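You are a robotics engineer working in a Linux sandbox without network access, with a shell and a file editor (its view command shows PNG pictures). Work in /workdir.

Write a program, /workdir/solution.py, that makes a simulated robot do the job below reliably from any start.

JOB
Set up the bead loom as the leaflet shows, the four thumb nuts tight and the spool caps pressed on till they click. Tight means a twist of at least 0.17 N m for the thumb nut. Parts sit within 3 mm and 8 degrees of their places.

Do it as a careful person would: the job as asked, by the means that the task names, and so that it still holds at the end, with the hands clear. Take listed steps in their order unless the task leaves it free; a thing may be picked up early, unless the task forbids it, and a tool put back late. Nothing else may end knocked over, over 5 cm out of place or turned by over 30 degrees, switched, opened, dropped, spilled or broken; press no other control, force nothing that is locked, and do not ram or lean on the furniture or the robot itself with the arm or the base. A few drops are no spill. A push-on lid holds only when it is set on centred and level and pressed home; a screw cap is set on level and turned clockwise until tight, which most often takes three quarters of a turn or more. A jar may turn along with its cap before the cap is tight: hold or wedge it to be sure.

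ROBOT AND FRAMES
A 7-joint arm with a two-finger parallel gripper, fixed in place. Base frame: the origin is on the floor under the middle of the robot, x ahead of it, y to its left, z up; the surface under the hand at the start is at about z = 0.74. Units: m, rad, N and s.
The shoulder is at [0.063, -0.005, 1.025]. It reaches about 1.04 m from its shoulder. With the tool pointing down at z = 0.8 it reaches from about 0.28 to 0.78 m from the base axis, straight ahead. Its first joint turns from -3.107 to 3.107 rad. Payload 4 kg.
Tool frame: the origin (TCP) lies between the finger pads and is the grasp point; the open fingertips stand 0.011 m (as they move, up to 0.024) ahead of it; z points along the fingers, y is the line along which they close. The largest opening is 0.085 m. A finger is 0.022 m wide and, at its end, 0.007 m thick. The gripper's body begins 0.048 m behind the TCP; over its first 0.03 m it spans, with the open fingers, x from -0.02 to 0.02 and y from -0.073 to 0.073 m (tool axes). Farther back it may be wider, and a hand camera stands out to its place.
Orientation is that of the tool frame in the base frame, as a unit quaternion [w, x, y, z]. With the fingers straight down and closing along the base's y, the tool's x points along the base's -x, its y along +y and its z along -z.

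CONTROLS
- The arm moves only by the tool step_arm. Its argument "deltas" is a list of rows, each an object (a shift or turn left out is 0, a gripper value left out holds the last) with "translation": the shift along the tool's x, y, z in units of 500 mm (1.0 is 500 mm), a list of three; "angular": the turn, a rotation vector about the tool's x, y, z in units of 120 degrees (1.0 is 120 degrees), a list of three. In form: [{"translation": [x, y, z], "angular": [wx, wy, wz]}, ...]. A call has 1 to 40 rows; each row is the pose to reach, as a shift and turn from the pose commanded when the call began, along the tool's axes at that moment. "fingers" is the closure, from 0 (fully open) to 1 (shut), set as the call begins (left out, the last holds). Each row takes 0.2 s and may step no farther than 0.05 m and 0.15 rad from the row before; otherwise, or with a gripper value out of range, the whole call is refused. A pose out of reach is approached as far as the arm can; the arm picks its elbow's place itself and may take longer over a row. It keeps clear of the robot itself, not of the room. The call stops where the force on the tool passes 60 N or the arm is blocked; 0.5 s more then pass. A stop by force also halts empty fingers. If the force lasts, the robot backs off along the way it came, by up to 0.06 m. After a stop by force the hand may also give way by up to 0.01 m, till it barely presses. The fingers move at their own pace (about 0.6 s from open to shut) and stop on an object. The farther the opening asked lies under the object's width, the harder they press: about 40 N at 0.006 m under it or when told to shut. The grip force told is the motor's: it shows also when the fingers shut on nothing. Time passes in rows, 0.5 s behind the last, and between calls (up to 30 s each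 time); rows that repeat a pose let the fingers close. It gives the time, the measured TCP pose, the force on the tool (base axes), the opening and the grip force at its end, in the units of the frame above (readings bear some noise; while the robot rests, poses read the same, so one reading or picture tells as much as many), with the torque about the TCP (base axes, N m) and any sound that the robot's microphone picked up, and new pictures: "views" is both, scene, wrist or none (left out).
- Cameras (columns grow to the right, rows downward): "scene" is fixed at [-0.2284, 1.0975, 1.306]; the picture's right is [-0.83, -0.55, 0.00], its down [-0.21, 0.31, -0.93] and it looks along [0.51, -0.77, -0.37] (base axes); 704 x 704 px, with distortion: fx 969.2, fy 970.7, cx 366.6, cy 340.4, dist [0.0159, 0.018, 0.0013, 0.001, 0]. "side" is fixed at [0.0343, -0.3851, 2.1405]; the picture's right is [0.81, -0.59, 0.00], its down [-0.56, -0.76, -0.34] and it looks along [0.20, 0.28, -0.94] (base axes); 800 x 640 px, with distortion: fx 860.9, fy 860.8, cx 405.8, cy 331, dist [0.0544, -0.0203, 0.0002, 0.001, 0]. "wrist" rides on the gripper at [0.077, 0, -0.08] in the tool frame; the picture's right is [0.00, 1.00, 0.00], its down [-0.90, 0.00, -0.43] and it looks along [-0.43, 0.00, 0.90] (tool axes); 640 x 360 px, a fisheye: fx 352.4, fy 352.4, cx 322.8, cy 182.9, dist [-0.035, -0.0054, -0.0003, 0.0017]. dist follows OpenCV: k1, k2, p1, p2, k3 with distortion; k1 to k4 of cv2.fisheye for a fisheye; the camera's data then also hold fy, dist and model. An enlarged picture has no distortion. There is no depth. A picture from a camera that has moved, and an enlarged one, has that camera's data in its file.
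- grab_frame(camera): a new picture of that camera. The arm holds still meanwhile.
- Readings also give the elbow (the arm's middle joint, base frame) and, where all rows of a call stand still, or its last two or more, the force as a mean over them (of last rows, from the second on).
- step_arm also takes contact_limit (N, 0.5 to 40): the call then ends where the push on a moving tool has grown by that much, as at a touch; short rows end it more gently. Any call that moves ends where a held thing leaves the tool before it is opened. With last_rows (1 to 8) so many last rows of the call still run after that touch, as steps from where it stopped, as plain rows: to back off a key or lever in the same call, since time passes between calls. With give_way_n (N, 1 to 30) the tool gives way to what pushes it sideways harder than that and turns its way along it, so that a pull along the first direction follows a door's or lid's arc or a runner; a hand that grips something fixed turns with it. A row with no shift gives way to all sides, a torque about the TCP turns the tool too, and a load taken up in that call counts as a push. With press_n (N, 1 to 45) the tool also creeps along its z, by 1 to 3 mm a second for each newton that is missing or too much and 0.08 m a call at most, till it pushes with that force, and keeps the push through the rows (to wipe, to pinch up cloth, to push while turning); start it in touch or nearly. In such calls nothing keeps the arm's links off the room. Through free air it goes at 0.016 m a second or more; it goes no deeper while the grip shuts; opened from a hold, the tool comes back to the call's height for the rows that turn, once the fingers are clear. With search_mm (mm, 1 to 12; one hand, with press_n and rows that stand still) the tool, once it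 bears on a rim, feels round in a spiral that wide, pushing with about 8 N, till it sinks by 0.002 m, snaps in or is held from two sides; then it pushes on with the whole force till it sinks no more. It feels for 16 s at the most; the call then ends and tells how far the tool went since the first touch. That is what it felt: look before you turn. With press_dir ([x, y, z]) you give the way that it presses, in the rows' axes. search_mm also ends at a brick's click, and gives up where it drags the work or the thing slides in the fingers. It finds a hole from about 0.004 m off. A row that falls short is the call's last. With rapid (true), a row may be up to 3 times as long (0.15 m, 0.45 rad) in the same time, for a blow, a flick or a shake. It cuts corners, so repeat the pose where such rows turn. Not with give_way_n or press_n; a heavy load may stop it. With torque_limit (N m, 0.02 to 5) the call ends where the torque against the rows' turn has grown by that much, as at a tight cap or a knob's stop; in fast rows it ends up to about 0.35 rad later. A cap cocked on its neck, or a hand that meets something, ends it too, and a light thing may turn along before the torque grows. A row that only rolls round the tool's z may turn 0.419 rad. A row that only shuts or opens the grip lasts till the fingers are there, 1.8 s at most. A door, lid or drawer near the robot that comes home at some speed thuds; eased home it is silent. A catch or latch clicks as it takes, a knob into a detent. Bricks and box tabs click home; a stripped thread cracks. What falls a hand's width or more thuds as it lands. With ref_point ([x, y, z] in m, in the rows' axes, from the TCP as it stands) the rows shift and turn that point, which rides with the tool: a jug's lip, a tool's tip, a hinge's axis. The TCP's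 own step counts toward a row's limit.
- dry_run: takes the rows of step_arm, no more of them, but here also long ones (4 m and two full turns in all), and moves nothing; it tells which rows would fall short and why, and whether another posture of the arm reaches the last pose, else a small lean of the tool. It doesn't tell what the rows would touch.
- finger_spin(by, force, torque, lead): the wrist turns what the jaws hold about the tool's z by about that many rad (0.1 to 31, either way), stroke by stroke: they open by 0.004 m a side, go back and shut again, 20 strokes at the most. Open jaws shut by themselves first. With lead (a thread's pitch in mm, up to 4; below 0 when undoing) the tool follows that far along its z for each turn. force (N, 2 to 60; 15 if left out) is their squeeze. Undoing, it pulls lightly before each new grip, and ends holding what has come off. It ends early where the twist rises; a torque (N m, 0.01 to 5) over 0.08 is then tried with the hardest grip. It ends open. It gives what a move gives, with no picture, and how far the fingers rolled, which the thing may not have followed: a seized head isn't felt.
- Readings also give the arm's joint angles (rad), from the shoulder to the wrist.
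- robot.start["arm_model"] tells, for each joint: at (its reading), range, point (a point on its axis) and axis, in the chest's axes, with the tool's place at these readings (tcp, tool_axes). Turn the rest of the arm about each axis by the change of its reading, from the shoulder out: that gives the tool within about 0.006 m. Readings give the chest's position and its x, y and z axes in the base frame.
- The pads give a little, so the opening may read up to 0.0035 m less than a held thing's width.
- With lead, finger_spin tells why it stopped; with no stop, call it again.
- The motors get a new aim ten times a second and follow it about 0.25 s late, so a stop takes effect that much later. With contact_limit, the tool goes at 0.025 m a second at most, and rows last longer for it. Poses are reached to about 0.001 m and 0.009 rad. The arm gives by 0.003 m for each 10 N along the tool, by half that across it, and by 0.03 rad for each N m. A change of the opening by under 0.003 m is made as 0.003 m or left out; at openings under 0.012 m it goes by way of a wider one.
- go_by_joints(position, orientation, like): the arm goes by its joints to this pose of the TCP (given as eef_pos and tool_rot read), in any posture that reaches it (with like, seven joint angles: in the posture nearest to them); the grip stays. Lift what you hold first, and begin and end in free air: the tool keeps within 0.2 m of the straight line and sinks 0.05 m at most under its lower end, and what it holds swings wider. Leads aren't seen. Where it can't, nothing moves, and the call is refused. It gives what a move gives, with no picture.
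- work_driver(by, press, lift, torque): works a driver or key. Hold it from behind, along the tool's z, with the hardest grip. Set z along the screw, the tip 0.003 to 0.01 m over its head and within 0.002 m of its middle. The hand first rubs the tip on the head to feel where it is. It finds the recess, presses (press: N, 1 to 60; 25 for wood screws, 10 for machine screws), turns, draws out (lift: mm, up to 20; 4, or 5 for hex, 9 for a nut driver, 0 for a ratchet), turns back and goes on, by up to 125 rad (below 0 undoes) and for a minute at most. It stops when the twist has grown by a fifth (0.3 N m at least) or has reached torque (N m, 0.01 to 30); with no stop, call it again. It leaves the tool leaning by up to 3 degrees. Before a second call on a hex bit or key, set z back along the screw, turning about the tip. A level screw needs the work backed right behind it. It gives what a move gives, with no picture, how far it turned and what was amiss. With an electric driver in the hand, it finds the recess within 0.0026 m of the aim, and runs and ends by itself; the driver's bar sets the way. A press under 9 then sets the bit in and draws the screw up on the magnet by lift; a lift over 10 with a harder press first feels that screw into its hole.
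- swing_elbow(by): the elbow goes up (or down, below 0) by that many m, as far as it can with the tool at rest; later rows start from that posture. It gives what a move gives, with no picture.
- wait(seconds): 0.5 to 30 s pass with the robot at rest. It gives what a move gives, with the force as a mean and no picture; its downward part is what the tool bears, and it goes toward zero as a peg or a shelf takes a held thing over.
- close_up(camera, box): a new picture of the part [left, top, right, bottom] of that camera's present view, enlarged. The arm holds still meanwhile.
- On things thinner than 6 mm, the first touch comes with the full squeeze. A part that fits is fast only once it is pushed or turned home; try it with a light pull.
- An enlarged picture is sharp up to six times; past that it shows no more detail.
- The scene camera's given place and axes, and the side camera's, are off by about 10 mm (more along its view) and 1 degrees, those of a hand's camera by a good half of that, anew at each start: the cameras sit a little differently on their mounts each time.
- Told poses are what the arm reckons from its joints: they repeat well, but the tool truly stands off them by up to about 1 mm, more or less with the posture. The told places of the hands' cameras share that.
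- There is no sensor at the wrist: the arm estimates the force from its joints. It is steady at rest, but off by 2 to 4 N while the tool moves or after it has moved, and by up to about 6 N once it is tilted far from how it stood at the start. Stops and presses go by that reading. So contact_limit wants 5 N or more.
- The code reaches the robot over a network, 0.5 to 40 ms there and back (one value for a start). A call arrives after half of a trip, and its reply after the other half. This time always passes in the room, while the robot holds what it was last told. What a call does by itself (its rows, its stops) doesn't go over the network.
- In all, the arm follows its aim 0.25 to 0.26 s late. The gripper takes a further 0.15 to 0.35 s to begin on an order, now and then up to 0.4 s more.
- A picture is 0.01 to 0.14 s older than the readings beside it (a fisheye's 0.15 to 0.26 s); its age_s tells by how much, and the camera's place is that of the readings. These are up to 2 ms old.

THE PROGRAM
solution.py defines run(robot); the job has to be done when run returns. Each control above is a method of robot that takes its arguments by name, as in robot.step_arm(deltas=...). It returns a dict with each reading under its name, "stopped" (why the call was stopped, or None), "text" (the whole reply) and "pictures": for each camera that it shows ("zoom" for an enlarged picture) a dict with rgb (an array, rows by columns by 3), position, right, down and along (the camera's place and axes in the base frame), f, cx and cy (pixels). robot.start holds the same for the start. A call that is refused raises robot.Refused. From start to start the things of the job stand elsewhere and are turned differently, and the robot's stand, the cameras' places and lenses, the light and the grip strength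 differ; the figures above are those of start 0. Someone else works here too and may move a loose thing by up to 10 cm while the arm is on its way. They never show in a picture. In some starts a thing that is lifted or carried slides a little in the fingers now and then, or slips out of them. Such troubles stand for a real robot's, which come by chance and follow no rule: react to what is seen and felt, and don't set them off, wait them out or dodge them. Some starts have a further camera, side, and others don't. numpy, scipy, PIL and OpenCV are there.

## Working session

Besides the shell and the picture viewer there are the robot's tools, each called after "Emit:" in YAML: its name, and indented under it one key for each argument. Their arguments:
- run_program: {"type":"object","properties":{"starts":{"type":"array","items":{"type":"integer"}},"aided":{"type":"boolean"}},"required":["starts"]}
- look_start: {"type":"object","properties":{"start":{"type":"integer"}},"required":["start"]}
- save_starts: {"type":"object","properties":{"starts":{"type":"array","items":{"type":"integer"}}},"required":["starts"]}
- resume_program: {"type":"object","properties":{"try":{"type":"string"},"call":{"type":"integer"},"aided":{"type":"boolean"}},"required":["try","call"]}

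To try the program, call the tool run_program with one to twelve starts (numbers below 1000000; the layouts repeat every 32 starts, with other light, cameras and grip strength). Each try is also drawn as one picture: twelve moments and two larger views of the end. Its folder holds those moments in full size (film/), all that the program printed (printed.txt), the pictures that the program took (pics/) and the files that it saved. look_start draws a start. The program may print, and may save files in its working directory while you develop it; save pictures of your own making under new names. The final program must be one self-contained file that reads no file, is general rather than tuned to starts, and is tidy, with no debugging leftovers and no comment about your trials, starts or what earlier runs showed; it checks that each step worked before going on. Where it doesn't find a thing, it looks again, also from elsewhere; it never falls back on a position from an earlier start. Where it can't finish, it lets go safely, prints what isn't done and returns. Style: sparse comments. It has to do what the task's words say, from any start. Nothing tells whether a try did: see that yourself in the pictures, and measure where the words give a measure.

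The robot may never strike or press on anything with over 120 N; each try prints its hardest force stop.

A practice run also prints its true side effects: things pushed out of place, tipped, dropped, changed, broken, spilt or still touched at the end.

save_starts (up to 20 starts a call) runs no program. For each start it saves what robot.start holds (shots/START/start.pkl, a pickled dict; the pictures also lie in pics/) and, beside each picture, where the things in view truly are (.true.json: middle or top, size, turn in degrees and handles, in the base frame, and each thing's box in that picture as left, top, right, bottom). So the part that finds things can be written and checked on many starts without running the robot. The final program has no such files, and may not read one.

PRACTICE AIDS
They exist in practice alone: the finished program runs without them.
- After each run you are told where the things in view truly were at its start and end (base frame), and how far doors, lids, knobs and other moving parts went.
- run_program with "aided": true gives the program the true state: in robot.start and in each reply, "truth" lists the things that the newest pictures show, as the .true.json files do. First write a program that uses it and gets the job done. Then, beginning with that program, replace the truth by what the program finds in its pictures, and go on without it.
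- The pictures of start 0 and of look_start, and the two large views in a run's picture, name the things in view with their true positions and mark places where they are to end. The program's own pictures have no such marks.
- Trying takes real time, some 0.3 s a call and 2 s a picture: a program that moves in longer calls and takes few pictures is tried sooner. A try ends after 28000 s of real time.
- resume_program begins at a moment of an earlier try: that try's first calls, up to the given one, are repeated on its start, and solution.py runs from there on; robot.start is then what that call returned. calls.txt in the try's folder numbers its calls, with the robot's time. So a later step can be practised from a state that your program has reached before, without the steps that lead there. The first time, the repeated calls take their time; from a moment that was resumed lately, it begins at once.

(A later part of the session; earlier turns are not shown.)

```bash
cd /workdir && cat build.sh && wc -l src/*.py dev/*.py && cat src/10_geom.py src/20_shape.py src/25_models.py
```

```text
#!/bin/bash
# build.sh [extra dev files...] -> solution.py
cd /workdir
cat src/*.py "$@" > solution.py
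python3 -c "import ast;ast.parse(open('solution.py').read())" && wc -l solution.py
   92 src/10_geom.py
  151 src/20_shape.py
  149 src/25_models.py
  190 src/30_view.py
  355 src/35_scene.py
  232 src/40_arm.py
   31 dev/base0.py
   69 dev/base1.py
   10 dev/dbg.py
   17 dev/hand.py
   55 dev/lib.py
   19 dev/m1.py
   30 dev/m2.py
   21 dev/m3.py
   21 dev/m4.py
   93 dev/pm.py
   25 dev/t_scene.py
   10 dev/tile.py
   27 dev/x_survey.py
 1597 total
"""Sets up the bead loom: finds the parts with the hand camera, stands them up where needed and fits them."""
import copy
import itertools

import cv2
import numpy as np
from scipy import ndimage
from scipy.spatial.transform import Rotation

MM = 1e-3
DEG = np.pi / 180
EX, EY, EZ = np.eye(3)


# ---------------------------------------------------------------- geometry

def turn(vector):
    return cv2.Rodrigues(np.asarray(vector, float))[0]


def turn_of(rot):
    return Rotation.from_matrix(rot).as_rotvec()


def frame(place=(0, 0, 0), rot=None):
    pose = np.eye(4)
    pose[:3, 3] = place
    if rot is not None:
        pose[:3, :3] = rot
    return pose


def inv(pose):
    return frame(-pose[:3, :3].T @ pose[:3, 3], pose[:3, :3].T)


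def apply(pose, points):
    return np.asarray(points) @ pose[:3, :3].T + pose[:3, 3]


def shifted(pose, shift):
    return frame(pose[:3, 3] + shift, pose[:3, :3])


def nudged(pose, twist):
    return frame(pose[:3, 3] + twist[:3], turn(twist[3:]) @ pose[:3, :3])


def twist_between(start, end):
    return np.r_[end[:3, 3] - start[:3, 3], turn_of(end[:3, :3] @ start[:3, :3].T)]


def dot(a, b):
    return np.einsum('...i,...i->...', a, b)


def norm(v):
    return np.sqrt(dot(v, v))


def unit(v):
    return v / np.maximum(norm(v), 1e-12)[..., None]


def angle(a, b):
    return np.arccos(np.clip(unit(np.asarray(a, float)) @ unit(np.asarray(b, float)), -1, 1))


def wrap(a):
    return (a + np.pi) % (2 * np.pi) - np.pi


def swing(a, b):
    """The shortest turn that takes direction a to direction b."""
    axis = np.cross(a, b)
    if norm(axis) < 1e-9:
        axis = np.cross(a, EX if abs(a[0]) < 0.9 else EY)
    return turn(unit(axis) * angle(a, b))


def spread(low, high, step):
    """Middles of equal pieces of about that length."""
    count = max(1, int(round(abs(high - low) / step)))
    return low + (high - low) * (np.arange(count) + 0.5) / count


def span(low, high, step):
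    return np.linspace(low, high, max(2, int(np.ceil(abs(high - low) / step)) + 1))


def thinned(rows, count):
    return rows[np.random.default_rng(0).permutation(len(rows))[:count]]


# ---------------------------------------------------------------- models of the things

# Modes of each colour: lightness, red over green and green over blue (logs, against the table), then their spreads.
TINTS = {
    'plain': [(-0.1, 0.0, 0.0, 0.36, 0.03, 0.035), (0.2, 0.02, 0.03, 0.2, 0.03, 0.04), (-0.4, 0.04, 0.05, 0.25, 0.035, 0.04)],
    'wood': [(0.05, 0.185, 0.26, 0.2, 0.04, 0.06), (-0.5, 0.21, 0.28, 0.28, 0.05, 0.07), (0.3, 0.11, 0.25, 0.12, 0.05, 0.06)],
    'walnut': [(-0.4, 0.22, 0.11, 0.22, 0.07, 0.06), (-0.9, 0.2, 0.12, 0.24, 0.07, 0.07)],
    'brass': [(-0.38, 0.19, 0.57, 0.28, 0.05, 0.14), (0.3, 0.08, 0.45, 0.22, 0.09, 0.2), (0.9, 0.0, 0.0, 0.1, 0.1, 0.1)],
    'yellow': [(-0.2, 0.23, 0.92, 0.32, 0.06, 0.26)],
    'teal': [(-0.15, -0.6, -0.06, 0.35, 0.3, 0.06), (0.9, 0.0, 0.0, 0.1, 0.1, 0.1)],
    'red': [(-0.2, 0.52, -0.06, 0.35, 0.25, 0.06), (0.9, 0.0, 0.0, 0.1, 0.1, 0.1)],
    'cloth': [(-0.3, -0.48, -0.42, 0.4, 0.14, 0.12)],
    'black': [(-1.55, 0.03, -0.04, 0.28, 0.07, 0.11)],
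    'pale': [(0.05, -0.02, -0.03, 0.42, 0.06, 0.07), (0.9, 0.0, 0.0, 0.1, 0.1, 0.1)],
    'any': []}
COLOURS = list(TINTS)


class Shape:
    """A rigid thing, given in mm: edge samples to fit, surface samples with a colour, and solids that hide."""

    def __init__(self, step, inner_weight=0.35):
        self.step, self.inner_weight = step, inner_weight
        self.edge_rows, self.face_rows, self.boxes, self.drums = [], [], [], []

    def add_edge(self, points, tangent, side_a, side_b, radius, weight):
        columns = [np.broadcast_to(c, points.shape) for c in (points * MM, tangent, side_a, side_b)]
        self.edge_rows.append(np.hstack(columns + [np.tile([radius * MM, weight], (len(points), 1))]))

    def add_face(self, points, normal, area, colour):
        extra = np.tile([area * MM ** 2, COLOURS.index(colour)], (len(points), 1))
        self.face_rows.append(np.hstack([points * MM, np.broadcast_to(normal, points.shape), extra]))

    def line(self, a, b, side_a, side_b, rounding=0.0, weight=1.0):
        a, b = np.array(a, float), np.array(b, float)
        share = spread(0, 1, self.step / norm(b - a))[:, None]
        points = a + (b - a) * share - rounding * (np.array(side_a) + side_b)
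        self.add_edge(points, unit(b - a), side_a, side_b, rounding, weight)

    def spokes(self, radius, step):
        theta = spread(0, 2 * np.pi, min(step / radius, 0.55))
        return np.stack([np.cos(theta), np.sin(theta), 0 * theta], 1)

    def ring(self, radius, z, side_a=(0, 1), side_b=(0, 1), at=(0, 0), weight=1.0):
        out = self.spokes(radius, self.step)
        sides = [out * r + EZ * h for r, h in (side_a, side_b)]
        self.add_edge(out * radius + [*at, z], np.cross(EZ, out), *sides, 0, weight)

    def lathe(self, profile, colours, at=(0, 0), weights=None):
        """A turned body from its profile of (radius, z), listed from the bottom up."""
        profile = np.array(profile, float)
        normals = unit(np.diff(profile, axis=0))[:, ::-1] * [1, -1]
        for k in range(1, len(profile) - 1):
            if weights is None or weights[k - 1]:
                self.ring(*profile[k], normals[k - 1], normals[k], at, 1.0 if weights is None else weights[k - 1])
        for (r0, z0), (r1, z1), normal, colour in zip(profile, profile[1:], normals, colours):
            if r0 == r1 and z1 > z0:
                axis = np.array([[*at, z] for z in spread(z0, z1, self.step)])
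                for side in (-1, 1):
                    self.add_edge(axis, EZ, 0 * EZ, 0 * EZ, side * r0, 1.0)
                self.drums.append(np.array([*at, r0, z0, z1]) * MM)
            length = np.hypot(r1 - r0, z1 - z0)
            shares = spread(0, 1, 1.5 * self.step / length)
            for share in shares:
                r, z = r0 + (r1 - r0) * share, z0 + (z1 - z0) * share
                out = self.spokes(r, 1.5 * self.step)
                area = 2 * np.pi * r * length / len(shares) / len(out)
                self.add_face(out * r + [*at, z], out * normal[0] + EZ * normal[1], area, colour)

    def block(self, low, high, colour, without=()):
        low, high = np.array(low, float), np.array(high, float)
        self.boxes.append(np.array([low, high]) * MM)
        for axis, side in itertools.product(range(3), (-1, 1)):
            if (axis, side) not in without:
                ticks = [spread(a, b, 1.5 * self.step) for a, b in zip(low, high)]
                ticks[axis] = [high[axis] if side > 0 else low[axis]]
                points = np.array(list(itertools.product(*ticks)))
                area = np.prod(np.delete(high - low, axis)) / len(points)
                self.add_face(points, np.eye(3)[axis] * side, area, colour)

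    def prism(self, outline, half, rounding):
        """The edges of an anticlockwise outline in (x, z) that is drawn out along y."""
        corners = np.array([[x, 0, z] for x, z in outline], float)
        normals = unit(np.cross(EY, np.roll(corners, -1, 0) - corners))
        for k, a in enumerate(corners):
            b = corners[(k + 1) % len(corners)]
            for side in (-EY, EY):
                self.line(a + side * half, b + side * half, normals[k], side, rounding)
            convex = np.cross(normals[k], normals[k - 1])[1] > 0
            self.line(a - EY * half, a + EY * half, normals[k - 1], normals[k], rounding * convex, 1.0 if convex else 0.3)

    def done(self):
        self.edge = np.vstack(self.edge_rows)
        self.face = np.vstack(self.face_rows)
        self.hulls = [np.array(list(itertools.product(*box.T))) for box in self.boxes]
        self.hulls += [np.vstack([self.spokes(1, 0.4) * r + [x, y, z] for z in heights]) for x, y, r, *heights in self.drums]
        every = np.vstack(self.hulls + [self.face[:, :3]])
        self.low, self.high, self.radius = every.min(0), every.max(0), norm(every).max()
        rims = self.edge[self.edge[:, 6:9].any(1)]
        self.rims = thinned(rims[:, :3] + rims[:, 12:13] * (rims[:, 6:9] + rims[:, 9:12]), 160)
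        self.patches = thinned(self.face, 400).copy()
        self.patches[:, 6] *= len(self.face) / len(self.patches)
        return self

    def holds(self, points, grow=0.0):
        inside = np.zeros(points.shape[:-1], bool)
        for low, high in self.boxes:
            inside |= ((points > low - grow) & (points < high + grow)).all(-1)
        for x, y, r, z0, z1 in self.drums:
            inside |= (norm(points[..., :2] - [x, y]) < r + grow) & (points[..., 2] > z0 - grow) & (points[..., 2] < z1 + grow)
        return inside

    def hides(self, eye, points, grow):
        """Which points lie behind the solids, as seen from the eye (all in the shape's frame)."""
        rays = np.ascontiguousarray((points - eye).T)
        rays[np.abs(rays) < 1e-9] = 1e-9
        hidden = np.zeros(len(points), bool)
        if self.boxes:
            low, high = np.array(self.boxes).swapaxes(0, 1) - eye
            a, b = (low - grow)[..., None] / rays, (high + grow)[..., None] / rays
            near, far = np.minimum(a, b).max(1), np.maximum(a, b).min(1)
            hidden |= ((near < far) & (near < 1) & (far > 0)).any(0)
        if self.drums:
            x, y, r, z0, z1 = np.array(self.drums).T[..., None]
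            x, y, flat = eye[0] - x, eye[1] - y, rays[0] ** 2 + rays[1] ** 2
            middle = -(rays[0] * x + rays[1] * y) / flat
            half = np.sqrt(np.maximum(middle ** 2 - (x ** 2 + y ** 2 - (r + grow) ** 2) / flat, 0))
            a, b, inset = (z0 - eye[2]) / rays[2], (z1 - eye[2]) / rays[2], -grow / np.abs(rays[2])
            near = np.maximum(middle - half, np.minimum(a, b) + inset)
            far = np.minimum(middle + half, np.maximum(a, b) - inset)
            hidden |= ((near < far) & (near < 1) & (far > 0)).any(0)
        return hidden

    def outline(self, eye):
        """The edge samples that show from the eye: points, tangents, weights and their numbers."""
        point, tangent, side_a, side_b = (self.edge[:, k:k + 3] for k in (0, 3, 6, 9))
        radius, weight = self.edge[:, 12], self.edge[:, 13]
        sight = unit(eye - point)
        shows_a, shows_b = dot(side_a, sight) > 0, dot(side_b, sight) > 0
        tube = ~side_a.any(1)
        across, outward = unit(np.cross(tangent, sight)), unit(side_a + side_b)
        across *= np.where(tube, 1, np.sign(dot(across, outward)))[:, None]
        inner = shows_a & shows_b
        point = point + radius[:, None] * np.where(inner[:, None], outward, across)
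        weight = np.where(inner & (radius > 0), self.inner_weight, 1) * weight
        keep = np.flatnonzero(tube | shows_a | shows_b)
        keep = keep[~self.hides(eye, point[keep], -0.45 * MM)]
        return point[keep], tangent[keep], weight[keep], keep


# The bed's frame: on the table under its middle, x along it, the wells at -y.
BED_TOP, SLOT_FLOOR, WELL_FLOOR, ROD_TOP, PIN_TOP = 23.0, 19.0, 19.0, 102.0, 64.5
RODS = [(x, y) for x in (-115, 115) for y in (-50, 50)]
PINS = [(-36, 42), (36, 42)]
WELLS = [(-36, -36), (36, -36)]
MAT_LENGTH, MAT_WIDTHS, MAT_TOP = 300.0, (200.0, 210.0), 9.0
LEAFLET_WIDTH, LEAFLET_LENGTH, LEAFLET_LEAN = 422.0, 320.0, 35 * DEG


def mirrored(half):
    return half + [(r, -z) for r, z in half[::-1]]


def bed_board(step, inner_weight):
    shape = Shape(step, inner_weight)
    shape.prism([(-170, 0), (170, 0), (170, BED_TOP), (-170, BED_TOP)], 75, 0.5)
    shape.block((-170, -75, 0), (170, 75, BED_TOP), 'wood')
    return shape


def bed_shape():
    shape = bed_board(3.0, 0.35)
    for x, y in RODS:
        slot = [(np.sign(x) * u, np.sign(y) * v, BED_TOP)
                for u, v in ((98.3, 41.3), (151.6, 41.3), (151.6, 58.6), (98.3, 58.6))]
        for k in range(4):
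            shape.line(slot[k], slot[(k + 1) % 4], EZ, EZ)
    for places, top in ((RODS, ROD_TOP), (PINS, PIN_TOP)):
        for at in places:
            shape.lathe([(2.92, BED_TOP), (2.92, top - 1.2), (2.0, top), (0, top)], ['any'] * 3, at, [0.5, 1])
    for at in WELLS:
        shape.ring(19.9, BED_TOP, at=at)
    return shape.done()


def mat_shape(width):
    shape = Shape(5.0)
    x, y = MAT_LENGTH / 2, width / 2
    shape.prism([(-x, 0), (x, 0), (x, MAT_TOP - 1), (-x, MAT_TOP - 1)], y, 1.0)
    felt = [(u * (x - 4.8), v * (y - 4.8), MAT_TOP - 0.5) for u, v in ((-1, -1), (1, -1), (1, 1), (-1, 1))]
    for k in range(4):
        shape.line(felt[k], felt[(k + 1) % 4], EZ, EZ)
    shape.block((-x, -y, 0), (x, y, MAT_TOP - 1), 'any')
    return shape.done()


def leaflet_shape():
    """The front board, standing on the y axis, before it is leant back."""
    shape = Shape(8.0)
    y = LEAFLET_WIDTH / 2
    shape.line((0, -y, 0), (0, y, 0), -EX, -EX)
    for side in (-y, y):
        shape.line((0, side, 0), (0, side, 0.7 * LEAFLET_LENGTH), -EX, -EX)
    shape.block((0, -y, 0), (3, y, LEAFLET_LENGTH), 'any')
    shape.done().hulls = [np.array(list(itertools.product([0], span(-y - 4, y + 4, 30), span(-4, LEAFLET_LENGTH, 30)))) * MM]
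    return shape


def cheek_shape():
    shape = Shape(1.6)
    shape.prism([(-26, -30), (26, -30), (26, 30), (16.6, 30), (16.6, 14), (7.4, 14), (7.4, 30), (-26, 30)], 8, 0.6)
    shape.block((-26, -8, -30), (7.4, 8, 30), 'walnut', [(0, 1)])
    shape.block((16.6, -8, -30), (26, 8, 30), 'walnut', [(0, -1)])
    shape.block((7.4, -8, -30), (16.6, 8, 14), 'walnut', [(0, -1), (0, 1)])
    shape.boxes.append(np.array([(-26, -8, -30), (26, 8, 14)]) * MM)
    shape.ring(3.65, 30, at=(-10, 0), weight=2.0)
    shape.ring(3.65, -30, (0, -1), (0, -1), at=(-10, 0))
    return shape.done()


def bridge_shape():
    shape = Shape(2.0)
    shape.prism([(-61, -6), (61, -6), (61, 6), (-61, 6)], 9, 0.3)
    shape.block((-61, -9, -6), (61, 9, 6), 'wood')
    top = shape.face_rows[-1]
    top[(np.abs(top[:, 0]) < 32 * MM) & (np.abs(top[:, 1]) < 4 * MM), 7] = COLOURS.index('any')
    shape.block((-31, -2.5, 6), (31, 2.5, 8.5), 'any')
    for side in (-3.8, 3.8):
        shape.add_edge(spread(-31, 31, 2.0)[:, None] * EX + 6.2 * EZ, EX, 0 * EZ, 0 * EZ, side, 0.7)
    for x in (-50, 50):
        shape.ring(3.65, 6, at=(x, 0), weight=2.0)
        shape.ring(3.65, -6, (0, -1), (0, -1), at=(x, 0))
    return shape.done()


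def roller_shape():
    shape = Shape(1.8)
    half = [(0, -60), (3, -60), (4, -59), (4, -40), (9, -40), (11, -38), (11, -31.9), (11, -30.1)]
    colours = ['pale', 'pale', 'pale', 'wood', 'wood', 'wood', 'any']
    weights = [0.5, 0, 0.5, 1, 0.2, 1, 1]
    shape.lathe(mirrored(half), colours + ['wood'] + colours[::-1], weights=weights + weights[::-1])
    return shape.done()


def nut_shape():
    shape = Shape(1.2)
    shape.lathe([(0, -7), (3.3, -7), (4.3, -8), (9, -8), (9, -2), (11.5, -2), (12.9, -1), (12.9, 7), (11.5, 8),
                 (4.3, 8), (3.3, 7), (0, 7)], ['any', 'any'] + ['brass'] * 7 + ['any', 'any'],
                weights=[1, 0.5, 1, 0.3, 0.3, 1, 1, 0.5, 0.5, 1])
    return shape.done()


def spool_shape(thread):
    shape = Shape(1.4)
    half = [(0, -15), (3.5, -15), (4.55, -16), (12.5, -16), (13, -15), (13, -13), (13.35, -12.9)]
    colours = ['any', 'wood', 'wood', 'wood', 'wood', 'any']
    weights = [1, 0.5, 1, 0.2, 0, 1]
    shape.lathe(mirrored(half), colours + [thread] + colours[::-1], weights=weights + weights[::-1])
    return shape.done()


def cap_shape():
    shape = Shape(1.0)
    shape.lathe([(0, -6), (3, -6), (4.2, -7), (8, -7), (8, 4.3), (6, 7), (0, 7)], ['any'] + ['yellow'] * 5,
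                weights=[1.5, 0.7, 1, 0.4, 1])
    return shape.done()


def tin_shape(beads):
    shape = Shape(1.6)
    shape.lathe([(0, -11), (18, -11), (19.1, -9.8), (19.1, 3.9), (19.1, 8.7), (19.1, 9.8), (18.05, 11), (16, 11),
                 (0, 11)], ['pale', 'pale', 'pale', beads, 'pale', 'pale', 'pale', beads],
                weights=[0.3, 0.5, 1, 1, 0.3, 1, 1.5])
    return shape.done()


def finger_tip(opening):
    """How far (m) the fingertips stand ahead of the TCP: the fingers swing on links as they close."""
    return np.sqrt(0.0575 ** 2 - (0.037 - (0.085 - opening) / 2) ** 2) - 0.033


def hand_shape(opening):
    shape = Shape(2.0)
    gap, tip = opening / 2 / MM, finger_tip(opening) / MM
    knuckle = 64 + 0.24 * gap
    for side in (-1, 1):
        for x, y0, y1, z0, z1 in ((11, gap, gap + 7, tip - 38, tip), (8, gap + 7, gap + 14, tip - 45, tip - 6),
                                  (14, gap, gap + 19, tip - 52, tip - 37), (14, gap + 14, gap + 33, tip - 62, tip - 42),
                                  (19, 6, gap + 16, -84, tip - 42), (11, gap + 14, knuckle, -94, tip - 60)):
            low, high = sorted((side * y0, side * y1))
            shape.boxes.append(np.array([(-x, low, z0), (x, high, z1)]) * MM)
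        inner, outer = side * gap, side * (gap + 7)
        shape.line((11, inner, tip), (11, outer, tip), EX, EZ)
        shape.line((11, inner, tip - 12), (11, inner, tip), EX, -side * EY)
        shape.line((11, outer, tip - 6), (11, outer, tip), EX, side * EY)
    shape.boxes += [np.array(box) * MM for box in (((-20, -42, -102), (20, 42, -48)),)]
    shape.add_face(np.zeros((1, 3)), EZ, 0, 'any')
    return shape.done()
```

```bash
cd /workdir && cat src/30_view.py src/40_arm.py
```

```text
# ---------------------------------------------------------------- pictures and fitting

PIXEL_SHIFT = -0.5
EDGE_LOGS = np.log(np.arange(256, dtype=np.float32) + 20)
EDGE_CHANNELS = np.array([[0.33, 0.9, -0.4], [0.34, -0.9, -0.4], [0.33, 0.0, 0.8]], np.float32)
EDGE_FLOOR = 0.02


def told_camera(picture):
    rot = np.array([picture['right'], picture['down'], picture['along']], float).T
    return frame(picture['position'], Rotation.from_matrix(rot).as_matrix())


class View:
    """An enlarged picture of the hand camera. The rig holds the camera's correction, shared by all views."""

    def __init__(self, picture, rig):
        self.rig = rig
        self.told = told_camera(picture)
        self.f = picture['f']
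        self.centre = np.array([picture['cx'], picture['cy']])
        self.rgb = picture['rgb']
        self.size = np.array(self.rgb.shape[1::-1])
        self.hand = None
        self.bins = self.ground = None

    @property
    def pose(self):
        return self.told @ self.rig.fix

    def project(self, points):
        local = apply(inv(self.pose), points)
        return self.f * local[..., :2] / np.maximum(local[..., 2:], 1e-4) + self.centre + PIXEL_SHIFT

    def inside(self, pixels, margin=0):
        off = np.abs(pixels - (self.size - 1) / 2) - (self.size - 1) / 2 + margin
        return (off[..., 0] <= 0) & (off[..., 1] <= 0)

    def plane(self, grid, z):
        """The homography from a grid's (column, row) at that height to pixels."""
        lens = np.array([[self.f, 0, self.centre[0] + PIXEL_SHIFT], [0, self.f, self.centre[1] + PIXEL_SHIFT], [0, 0, 1]])
        return lens @ inv(self.pose)[:3] @ np.array([[0, CELL, grid[0]], [CELL, 0, grid[1]], [0, 0, z], [0, 0, 1]])

    def features(self, pixels, blur):
        """Blurred lightness and hue at the pixels."""
        box = np.array(cv2.boundingRect(pixels.reshape(-1, 2).astype(np.float32)))
        low = np.clip(box[:2] - 3 * blur, 0, self.size - 2).astype(int)
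        high = np.clip(box[:2] + box[2:] + 3 * blur + 1, low + 2, self.size).astype(int)
        logs = cv2.LUT(self.rgb[low[1]:high[1], low[0]:high[0]], EDGE_LOGS)
        return sample(cv2.GaussianBlur(logs, (0, 0), blur), pixels - low) @ EDGE_CHANNELS

    def cover(self, shape, pose, ground, grow=0.0):
        for hull in shape.hulls:
            points = apply(pose, hull + grow * np.sign(hull - hull.mean(0)))
            points = points[apply(inv(self.pose), points)[:, 2] > 4 * MM]
            if len(points) > 2:
                cv2.fillConvexPoly(self.ground, cv2.convexHull(self.project(points).round().astype(np.int32)), ground)

    def hidden(self, points, others):
        eye = self.pose[:3, 3]
        hidden, sights = np.zeros(len(points), bool), unit(points[::4] - eye)
        if self.hand is not None:
            others = list(others) + [(self.hand, self.pose @ inv(self.rig.eye))]
        for shape, pose in others:
            if (norm(np.cross(sights, pose[:3, 3] - eye)) < shape.radius + MM).any():
                back = inv(pose)
                hidden |= shape.hides(apply(back, eye), apply(back, points), 0.8 * MM)
        return hidden


def sample(image, pixels):
    pixels = np.asarray(pixels, np.float32)
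    flat = pixels.reshape(-1, 2)
    width = 1024
    padded = np.zeros(((len(flat) // width + 1) * width, 2), np.float32)
    padded[:len(flat)] = flat
    values = cv2.remap(image, padded.reshape(-1, width, 2), None, cv2.INTER_LINEAR, borderMode=cv2.BORDER_REPLICATE)
    return values.reshape(len(padded), -1)[:len(flat)].reshape(pixels.shape[:-1] + image.shape[2:])


def match_edges(view, shape, pose, reach, others=()):
    """For each edge sample in sight, how far off (m) the picture's nearest clear edge lies."""
    camera = view.pose
    local, tangents, weights, numbers = shape.outline(apply(inv(pose), camera[:3, 3]))
    points = apply(pose, local)
    pixels = view.project(points)
    keep = np.flatnonzero(view.inside(pixels, 4))
    keep = keep[~view.hidden(points[keep], others)]
    if len(keep) < 6:
        return None
    points, pixels = points[keep], pixels[keep]
    along = view.project(points + 1e-4 * tangents[keep] @ pose[:3, :3].T) - pixels
    seen = apply(inv(camera), points)
    scale = view.f / seen[:, 2]
    weights = weights[keep] * np.minimum(1, 1.3 * norm(along) / (1e-4 * scale))
    along = unit(along)
    normals = along[:, ::-1] * [1, -1]
    reach_px = max(reach * np.median(scale), 1.2)
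    pitch = max(0.7, reach_px / 5)
    least = 1.0 if view.f < 1500 else 1.5
    blur = min((b for b in (1.0, 1.5, 2.5, 4.0, 7.0) if b >= least), key=lambda b: abs(b - 0.8 * pitch))
    steps = np.arange(-11, 12) * pitch
    probe = pixels[:, None] + steps[None, :, None] * normals[:, None]
    left, right = view.features(np.array([probe + s * 1.2 * blur * along[:, None] for s in (-1, 1)]), blur)
    values = left + right
    slope = norm(values[:, 2:] - values[:, :-2]) * blur / (4 * pitch)
    slope = np.maximum(slope - 0.3 * norm(left - right)[:, 1:-1], 0)
    middle = slope[:, 1:-1]
    peaks = (middle >= slope[:, :-2]) & (middle > slope[:, 2:])
    clear = middle ** 2 / (middle ** 2 + EDGE_FLOOR ** 2)
    merit = peaks * clear * middle ** 0.3 * np.exp(-0.5 * (steps[2:-2] / reach_px) ** 2)
    best, rows = merit.argmax(1), np.arange(len(keep))
    a, b, c = (slope[rows, best + k] for k in range(3))
    offsets = steps[best + 2] + pitch * np.clip(0.5 * (a - c) / np.minimum(a - 2 * b + c, -1e-9), -1, 1)
    pull = np.c_[normals, -(normals * seen[:, :2]).sum(1) / seen[:, 2]]
    return dict(points=points, seen=seen, pull=pull, offsets=offsets / scale, weights=weights, numbers=numbers[keep],
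                clear=(peaks * clear)[rows, best], pixel=1 / np.median(scale), pixels=pixels, normals=normals)


def pose_rows(match, view, pose):
    pull = match['pull'] @ view.pose[:3, :3].T
    return np.c_[pull, np.cross(match['points'] - pose[:3, 3], pull)]


def trust(match, reach):
    width = max(0.5 * reach, 0.6 * match['pixel'])
    fits = 1 / (1 + (match['offsets'] / width) ** 2) ** 2
    return match['weights'] * match['clear'] * fits / (3 * width) ** 2


def looseness(shift, rot, axes=np.eye(3)):
    """Weights of a prior, from its spreads along and about the given axes."""
    weights = np.zeros((6, 6))
    weights[:3, :3] = axes @ np.diag(1 / np.broadcast_to(shift, 3) ** 2) @ axes.T
    weights[3:, 3:] = axes @ np.diag(1 / np.broadcast_to(rot, 3) ** 2) @ axes.T
    return weights


def fit(shape, pose, views, reaches, prior, others=(), anchor=None):
    """Moves the pose till the shape's edges lie on those of the pictures."""
    anchor = pose if anchor is None else anchor
    for reach in reaches:
        normal, pushed = prior.copy(), prior @ twist_between(pose, anchor)
        for view in views:
            match = match_edges(view, shape, pose, reach * MM, others)
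            if match is not None:
                rows = pose_rows(match, view, pose)
                weighted = rows.T * trust(match, reach * MM)
                normal += weighted @ rows
                pushed += weighted @ match['offsets']
        pose = nudged(pose, np.linalg.solve(normal, pushed))
    return pose


def edge_support(shape, pose, views, others=(), within=0.35 * MM):
    """The share of the edges in sight that the pictures bear out, and their length."""
    found = total = 0.0
    for view in views:
        match = match_edges(view, shape, pose, 1.5 * within, others)
        if match is not None:
            width = max(within, 0.9 * match['pixel'])
            found += (match['weights'] * match['clear'] * np.exp(-0.5 * (match['offsets'] / width) ** 2)).sum()
            total += match['weights'].sum()
    return found / max(total, 1e-9), total * shape.step * MM


def calibrate(shape, pose, views, reaches, prior):
    """Fits the pose of a large thing and the camera's correction together."""
    rig, anchor = views[0].rig, pose
    for reach in reaches:
        normal = np.zeros((12, 12))
        normal[:6, :6], normal[6:, 6:] = prior, looseness(8 * MM, 0.8 * DEG)
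        pushed = normal @ np.r_[twist_between(pose, anchor), twist_between(rig.fix, np.eye(4))]
        for view in views:
            match = match_edges(view, shape, pose, reach * MM)
            if match is None:
                continue
            camera_rows = -np.c_[match['pull'], np.cross(match['seen'], match['pull'])]
            rows = np.c_[pose_rows(match, view, pose), camera_rows]
            weighted = rows.T * trust(match, reach * MM)
            own, push = weighted @ rows, weighted @ match['offsets']
            # Each view may be off a little by itself, as the arm's own reckoning is.
            gain = own[:, 6:] @ np.linalg.inv(own[6:, 6:] + looseness(0.25 * MM, 0.0005))
            normal += own - gain @ own[6:]
            pushed += push - gain @ push[6:]
        step = np.linalg.solve(normal, pushed)
        pose, rig.fix = nudged(pose, step[:6]), rig.fix @ frame(step[6:9], turn(step[9:]))
    return pose


# ---------------------------------------------------------------- the arm

ROW_SHIFT, ROW_TURN = 0.046, 0.14
FULL_OPENING = 0.085


def pointing(yaw, pitch=0.0):
    """The tool points down, its camera toward yaw; a positive pitch lifts the camera."""
    return turn(EZ * yaw) @ np.diag([1.0, -1.0, -1.0]) @ turn(EY * pitch)


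class Kinematics:
    def __init__(self, start):
        model = start['arm_model']
        chest = frame(start['chest position'], np.array(start['chest axes'], float).T)
        self.zero = np.array(model['at'], float)
        self.limits = np.array(model['range'], float) + [0.03, -0.03]
        self.points = apply(chest, model['point'])
        self.axes = unit(np.array(model['axis'], float) @ chest[:3, :3].T)
        self.home = tool_pose(start)
        self.shoulder = np.r_[self.points[0, :2], self.points[1, 2]]
        self.upper, self.fore = norm(self.points[3] - self.points[1]), norm(self.points[5] - self.points[3])
        self.hand = norm(self.home[:3, 3] - self.points[5])

    def forward(self, joints):
        rot, shift, points, axes = np.eye(3), np.zeros(3), [], []
        for point, axis, change in zip(self.points, self.axes, joints - self.zero):
            points.append(rot @ point + shift)
            axes.append(rot @ axis)
            rot = rot @ turn(axis * change)
            shift = points[-1] - rot @ point
        return frame(shift, rot) @ self.home, np.array(points), np.array(axes)

    def follow(self, joints, goal, rounds=3):
        """The joints after the least change that brings the tool to the goal, and what is left to go."""
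        for _ in range(rounds):
            pose, points, axes = self.forward(joints)
            left = np.r_[goal[:3, 3] - pose[:3, 3], 0.3 * cv2.Rodrigues(goal[:3, :3] @ pose[:3, :3].T)[0][:, 0]]
            if norm(left) < 3e-4:
                break
            jacobian = np.c_[np.cross(axes, pose[:3, 3] - points), 0.3 * axes].T
            for _ in range(2):
                change = jacobian.T @ np.linalg.solve(jacobian @ jacobian.T + 1e-4 * np.eye(6), left)
                free = (joints + change > self.limits[:, 0]) & (joints + change < self.limits[:, 1])
                if free.all():
                    break
                jacobian = jacobian * free
            joints = np.clip(joints + change / max(1, np.abs(change).max() / 0.3), *self.limits.T)
        return joints, norm(left)

    def trace(self, joints, poses):
        """The joints at the end of a path, or None where the arm can't follow it."""
        for pose in poses:
            joints, left = self.follow(joints, pose, 6)
            if left > 2e-3:
                return None
        return joints

    def postures(self, poses):
        """Rough joints with the elbow straight up, and how far (rad) they stay from their ends."""
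        x, z = poses[..., :3, 0], poses[..., :3, 2]
        wrist = poses[..., :3, 3] - self.hand * z - self.shoulder
        azimuth, level = np.arctan2(wrist[..., 1], wrist[..., 0]), norm(wrist[..., :2])
        cosine = (norm(wrist) ** 2 - self.upper ** 2 - self.fore ** 2) / (2 * self.upper * self.fore)
        bend = np.arccos(np.clip(cosine, -1, 1))
        rise = np.arctan2(wrist[..., 2], level) - np.arctan2(self.upper * np.sin(bend), self.fore + self.upper * np.cos(bend))
        out = np.stack([np.cos(azimuth), np.sin(azimuth), 0 * azimuth], -1)
        fore = out * np.cos(rise)[..., None] + EZ * np.sin(rise)[..., None]
        left = np.cross(EZ, out)
        under = np.cross(left, fore)
        roll = np.arctan2((z * left).sum(-1), (z * under).sum(-1))
        flex = np.arccos(np.clip((z * fore).sum(-1), -1, 1))
        flipped = np.abs(roll) > 2.0
        roll, flex = np.where(flipped, wrap(roll + np.pi), roll), np.where(flipped, -flex, flex)
        hinge = left * np.cos(roll)[..., None] - under * np.sin(roll)[..., None]
        spin = np.arctan2((x * hinge).sum(-1), (x * np.cross(z, hinge)).sum(-1))
        joints = np.stack([azimuth, np.pi / 2 - rise - bend, 0 * bend, bend, -roll, flex, spin], -1)
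        room = np.minimum(joints - self.limits[:, 0], self.limits[:, 1] - joints)
        room[..., 3] = np.minimum(room[..., 3], 0.6 * (bend - 0.3))
        room[..., 6] += 0.08
        return joints, np.minimum(room.min(-1), 5 * (level - 0.2))

    def coordinates(self, pose):
        """Radius, azimuth, height, lean (two) and yaw: paths straight in these suit the arm."""
        off = pose[:2, 3] - self.shoulder[:2]
        azimuth = np.arctan2(off[1], off[0])
        rot = turn(-EZ * azimuth) @ pose[:3, :3]
        lean = swing(-EZ, rot[:, 2])
        x = lean.T @ rot[:, 0]
        return np.array([norm(off), azimuth, pose[2, 3], *turn_of(lean)[:2], np.arctan2(x[1], x[0])])

    def pose_at(self, coordinates):
        radius, azimuth, z, lean_x, lean_y, yaw = coordinates
        about = turn(EZ * azimuth)
        return frame(about[:, 0] * radius + [*self.shoulder[:2], z], about @ turn([lean_x, lean_y, 0]) @ pointing(yaw))

    def rows_between(self, a, b):
        sweep = np.abs(b - a)
        turning = abs(b[1] + b[5] - a[1] - a[5])
        count = max(1, int(max(norm([sweep[0], sweep[2], sweep[1] * min(a[0], b[0])]) / ROW_SHIFT, turning / ROW_TURN)))
        while True:
            poses = [self.pose_at(a + (b - a) * k / count) for k in range(count + 1)]
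            steps = np.array([twist_between(u, v) for u, v in zip(poses, poses[1:])])
            excess = max(norm(steps[:, :3]).max() / ROW_SHIFT, norm(steps[:, 3:]).max() / ROW_TURN)
            if excess <= 1:
                return poses[1:]
            count = int(np.ceil(count * excess))


def tool_pose(reading):
    w, x, y, z = reading['tool_rot']
    return frame(reading['eef_pos'], Rotation.from_quat([x, y, z, w]).as_matrix())


def straight(start, goal, step=ROW_SHIFT):
    twist = twist_between(start, goal)
    count = max(1, int(np.ceil(max(norm(twist[:3]) / step, norm(twist[3:]) / ROW_TURN))))
    return [nudged(start, twist * k / count) for k in range(1, count + 1)]


class Arm:
    """Moves the tool and takes pictures. eye is the camera's true pose in the tool frame."""

    def __init__(self, robot):
        self.robot = robot
        self.reading = robot.start
        self.kinematics = Kinematics(robot.start)
        self.aim = self.tool
        self.lens = robot.start['pictures']['wrist']
        self.mounts = [inv(self.tool) @ told_camera(self.lens)]
        self.fix = np.eye(4)
        self.still = True

    @property
    def tool(self):
        return tool_pose(self.reading)

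    @property
    def joints(self):
        return np.array(self.reading['joint angles'], float)

    @property
    def opening(self):
        return self.reading['opening']

    @property
    def force(self):
        return np.array(self.reading['contact_force'], float)

    @property
    def eye(self):
        mean = np.mean(self.mounts, 0)
        u, _, v = np.linalg.svd(mean[:3, :3])
        return frame(mean[:3, 3], u @ v) @ self.fix

    def call(self, name, **arguments):
        self.reading = getattr(self.robot, name)(**arguments)
        self.aim, self.still = self.tool, False
        return self.reading

    def follow(self, poses, settle=0, **options):
        """Runs the tool through the poses. True if it got to the last one."""
        poses = list(poses) + [poses[-1]] * settle
        while poses:
            back = inv(self.aim)
            steps = [back @ pose for pose in poses[:40]]
            count = next((k for k, s in enumerate(steps) if np.trace(s[:3, :3]) < -0.7 or norm(s[:3, 3]) > 0.48), len(steps))
            deltas = [dict(translation=(s[:3, 3] / 0.5).tolist(), angular=(turn_of(s[:3, :3]) / (120 * DEG)).tolist())
                      for s in steps[:count]]
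            reply = self.call('step_arm', deltas=deltas, **options)
            left = twist_between(self.tool, poses[count - 1])
            if reply['stopped'] or norm(left[:3]) > 5 * MM or norm(left[3:]) > 0.035 or 'out of reach' in reply['text']:
                return False
            self.aim, poses = poses[count - 1], poses[count:]
        self.still = settle > 1
        return True

    def line(self, goal, step=ROW_SHIFT, settle=0, **options):
        return self.follow(straight(self.aim, goal, step), settle, **options)

    def arc(self, goal):
        """Rows to the goal that go round the robot's base and keep the last joint within its range."""
        ends = [self.kinematics.coordinates(pose) for pose in (self.aim, goal)]
        for end, spin in zip(ends, (self.joints[6], self.kinematics.postures(goal)[0][6])):
            end[5] = spin + wrap(end[5] - spin)
        return self.kinematics.rows_between(*ends)

    def rest(self):
        if not self.still:
            self.follow([self.aim], 2)

    def place_exactly(self, goal, within=0.3 * MM):
        for _ in range(3):
            self.rest()
            left = twist_between(self.tool, goal)
            if norm(left[:3]) < within and norm(left[3:]) < 0.007:
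                return
            self.aim = self.tool
            self.line(goal, 0.02, settle=2)

    def set_opening(self, opening):
        self.follow([self.aim], 2, fingers=float(np.clip(1 - opening / FULL_OPENING, 0, 1)))

    def pixels_of(self, points, tool=None):
        """Where points fall in the hand camera's fisheye picture."""
        local = apply(inv((self.tool if tool is None else tool) @ self.eye), points)
        theta = np.arctan2(norm(local[..., :2]), local[..., 2])
        bent = theta * (1 + sum(k * theta ** (2 * n + 2) for n, k in enumerate(self.lens['dist'][:4])))
        return unit(local[..., :2]) * (self.lens['f'] * bent)[..., None] + [self.lens['cx'], self.lens['cy']]

    def look(self, points):
        """An enlarged picture that holds the points, as far as they are in view."""
        self.rest()
        size = np.array(self.lens['rgb'].shape[1::-1])
        pixels = np.clip(self.pixels_of(points), 0, size)
        half = np.minimum(np.maximum(np.ptp(pixels, axis=0) / 2, 45), size / 2)
        middle = np.clip((pixels.min(0) + pixels.max(0)) / 2, half, size - half)
        box = np.clip(np.r_[middle - half, middle + half], 0, np.tile(size, 2))
        picture = self.robot.close_up(camera='wrist', box=box.round().tolist())['pictures']['zoom']
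        view = View(picture, self)
        view.hand = hand_shape(self.opening)
        if len(self.mounts) < 16:
            self.mounts.append(inv(self.tool) @ view.told)
        return view

    def viewpoint(self, target, distance, yaw, slant):
        """The tool pose from which the camera, on the yaw side, sees the target that far off the vertical."""
        sight = self.eye[:3, :3] @ unit(np.array([0, -0.12, 1.0]))
        rot = pointing(yaw, np.arctan2(-sight[0], sight[2]) - slant)
        return frame(target - rot @ (sight * distance + self.eye[:3, 3]), rot)
```

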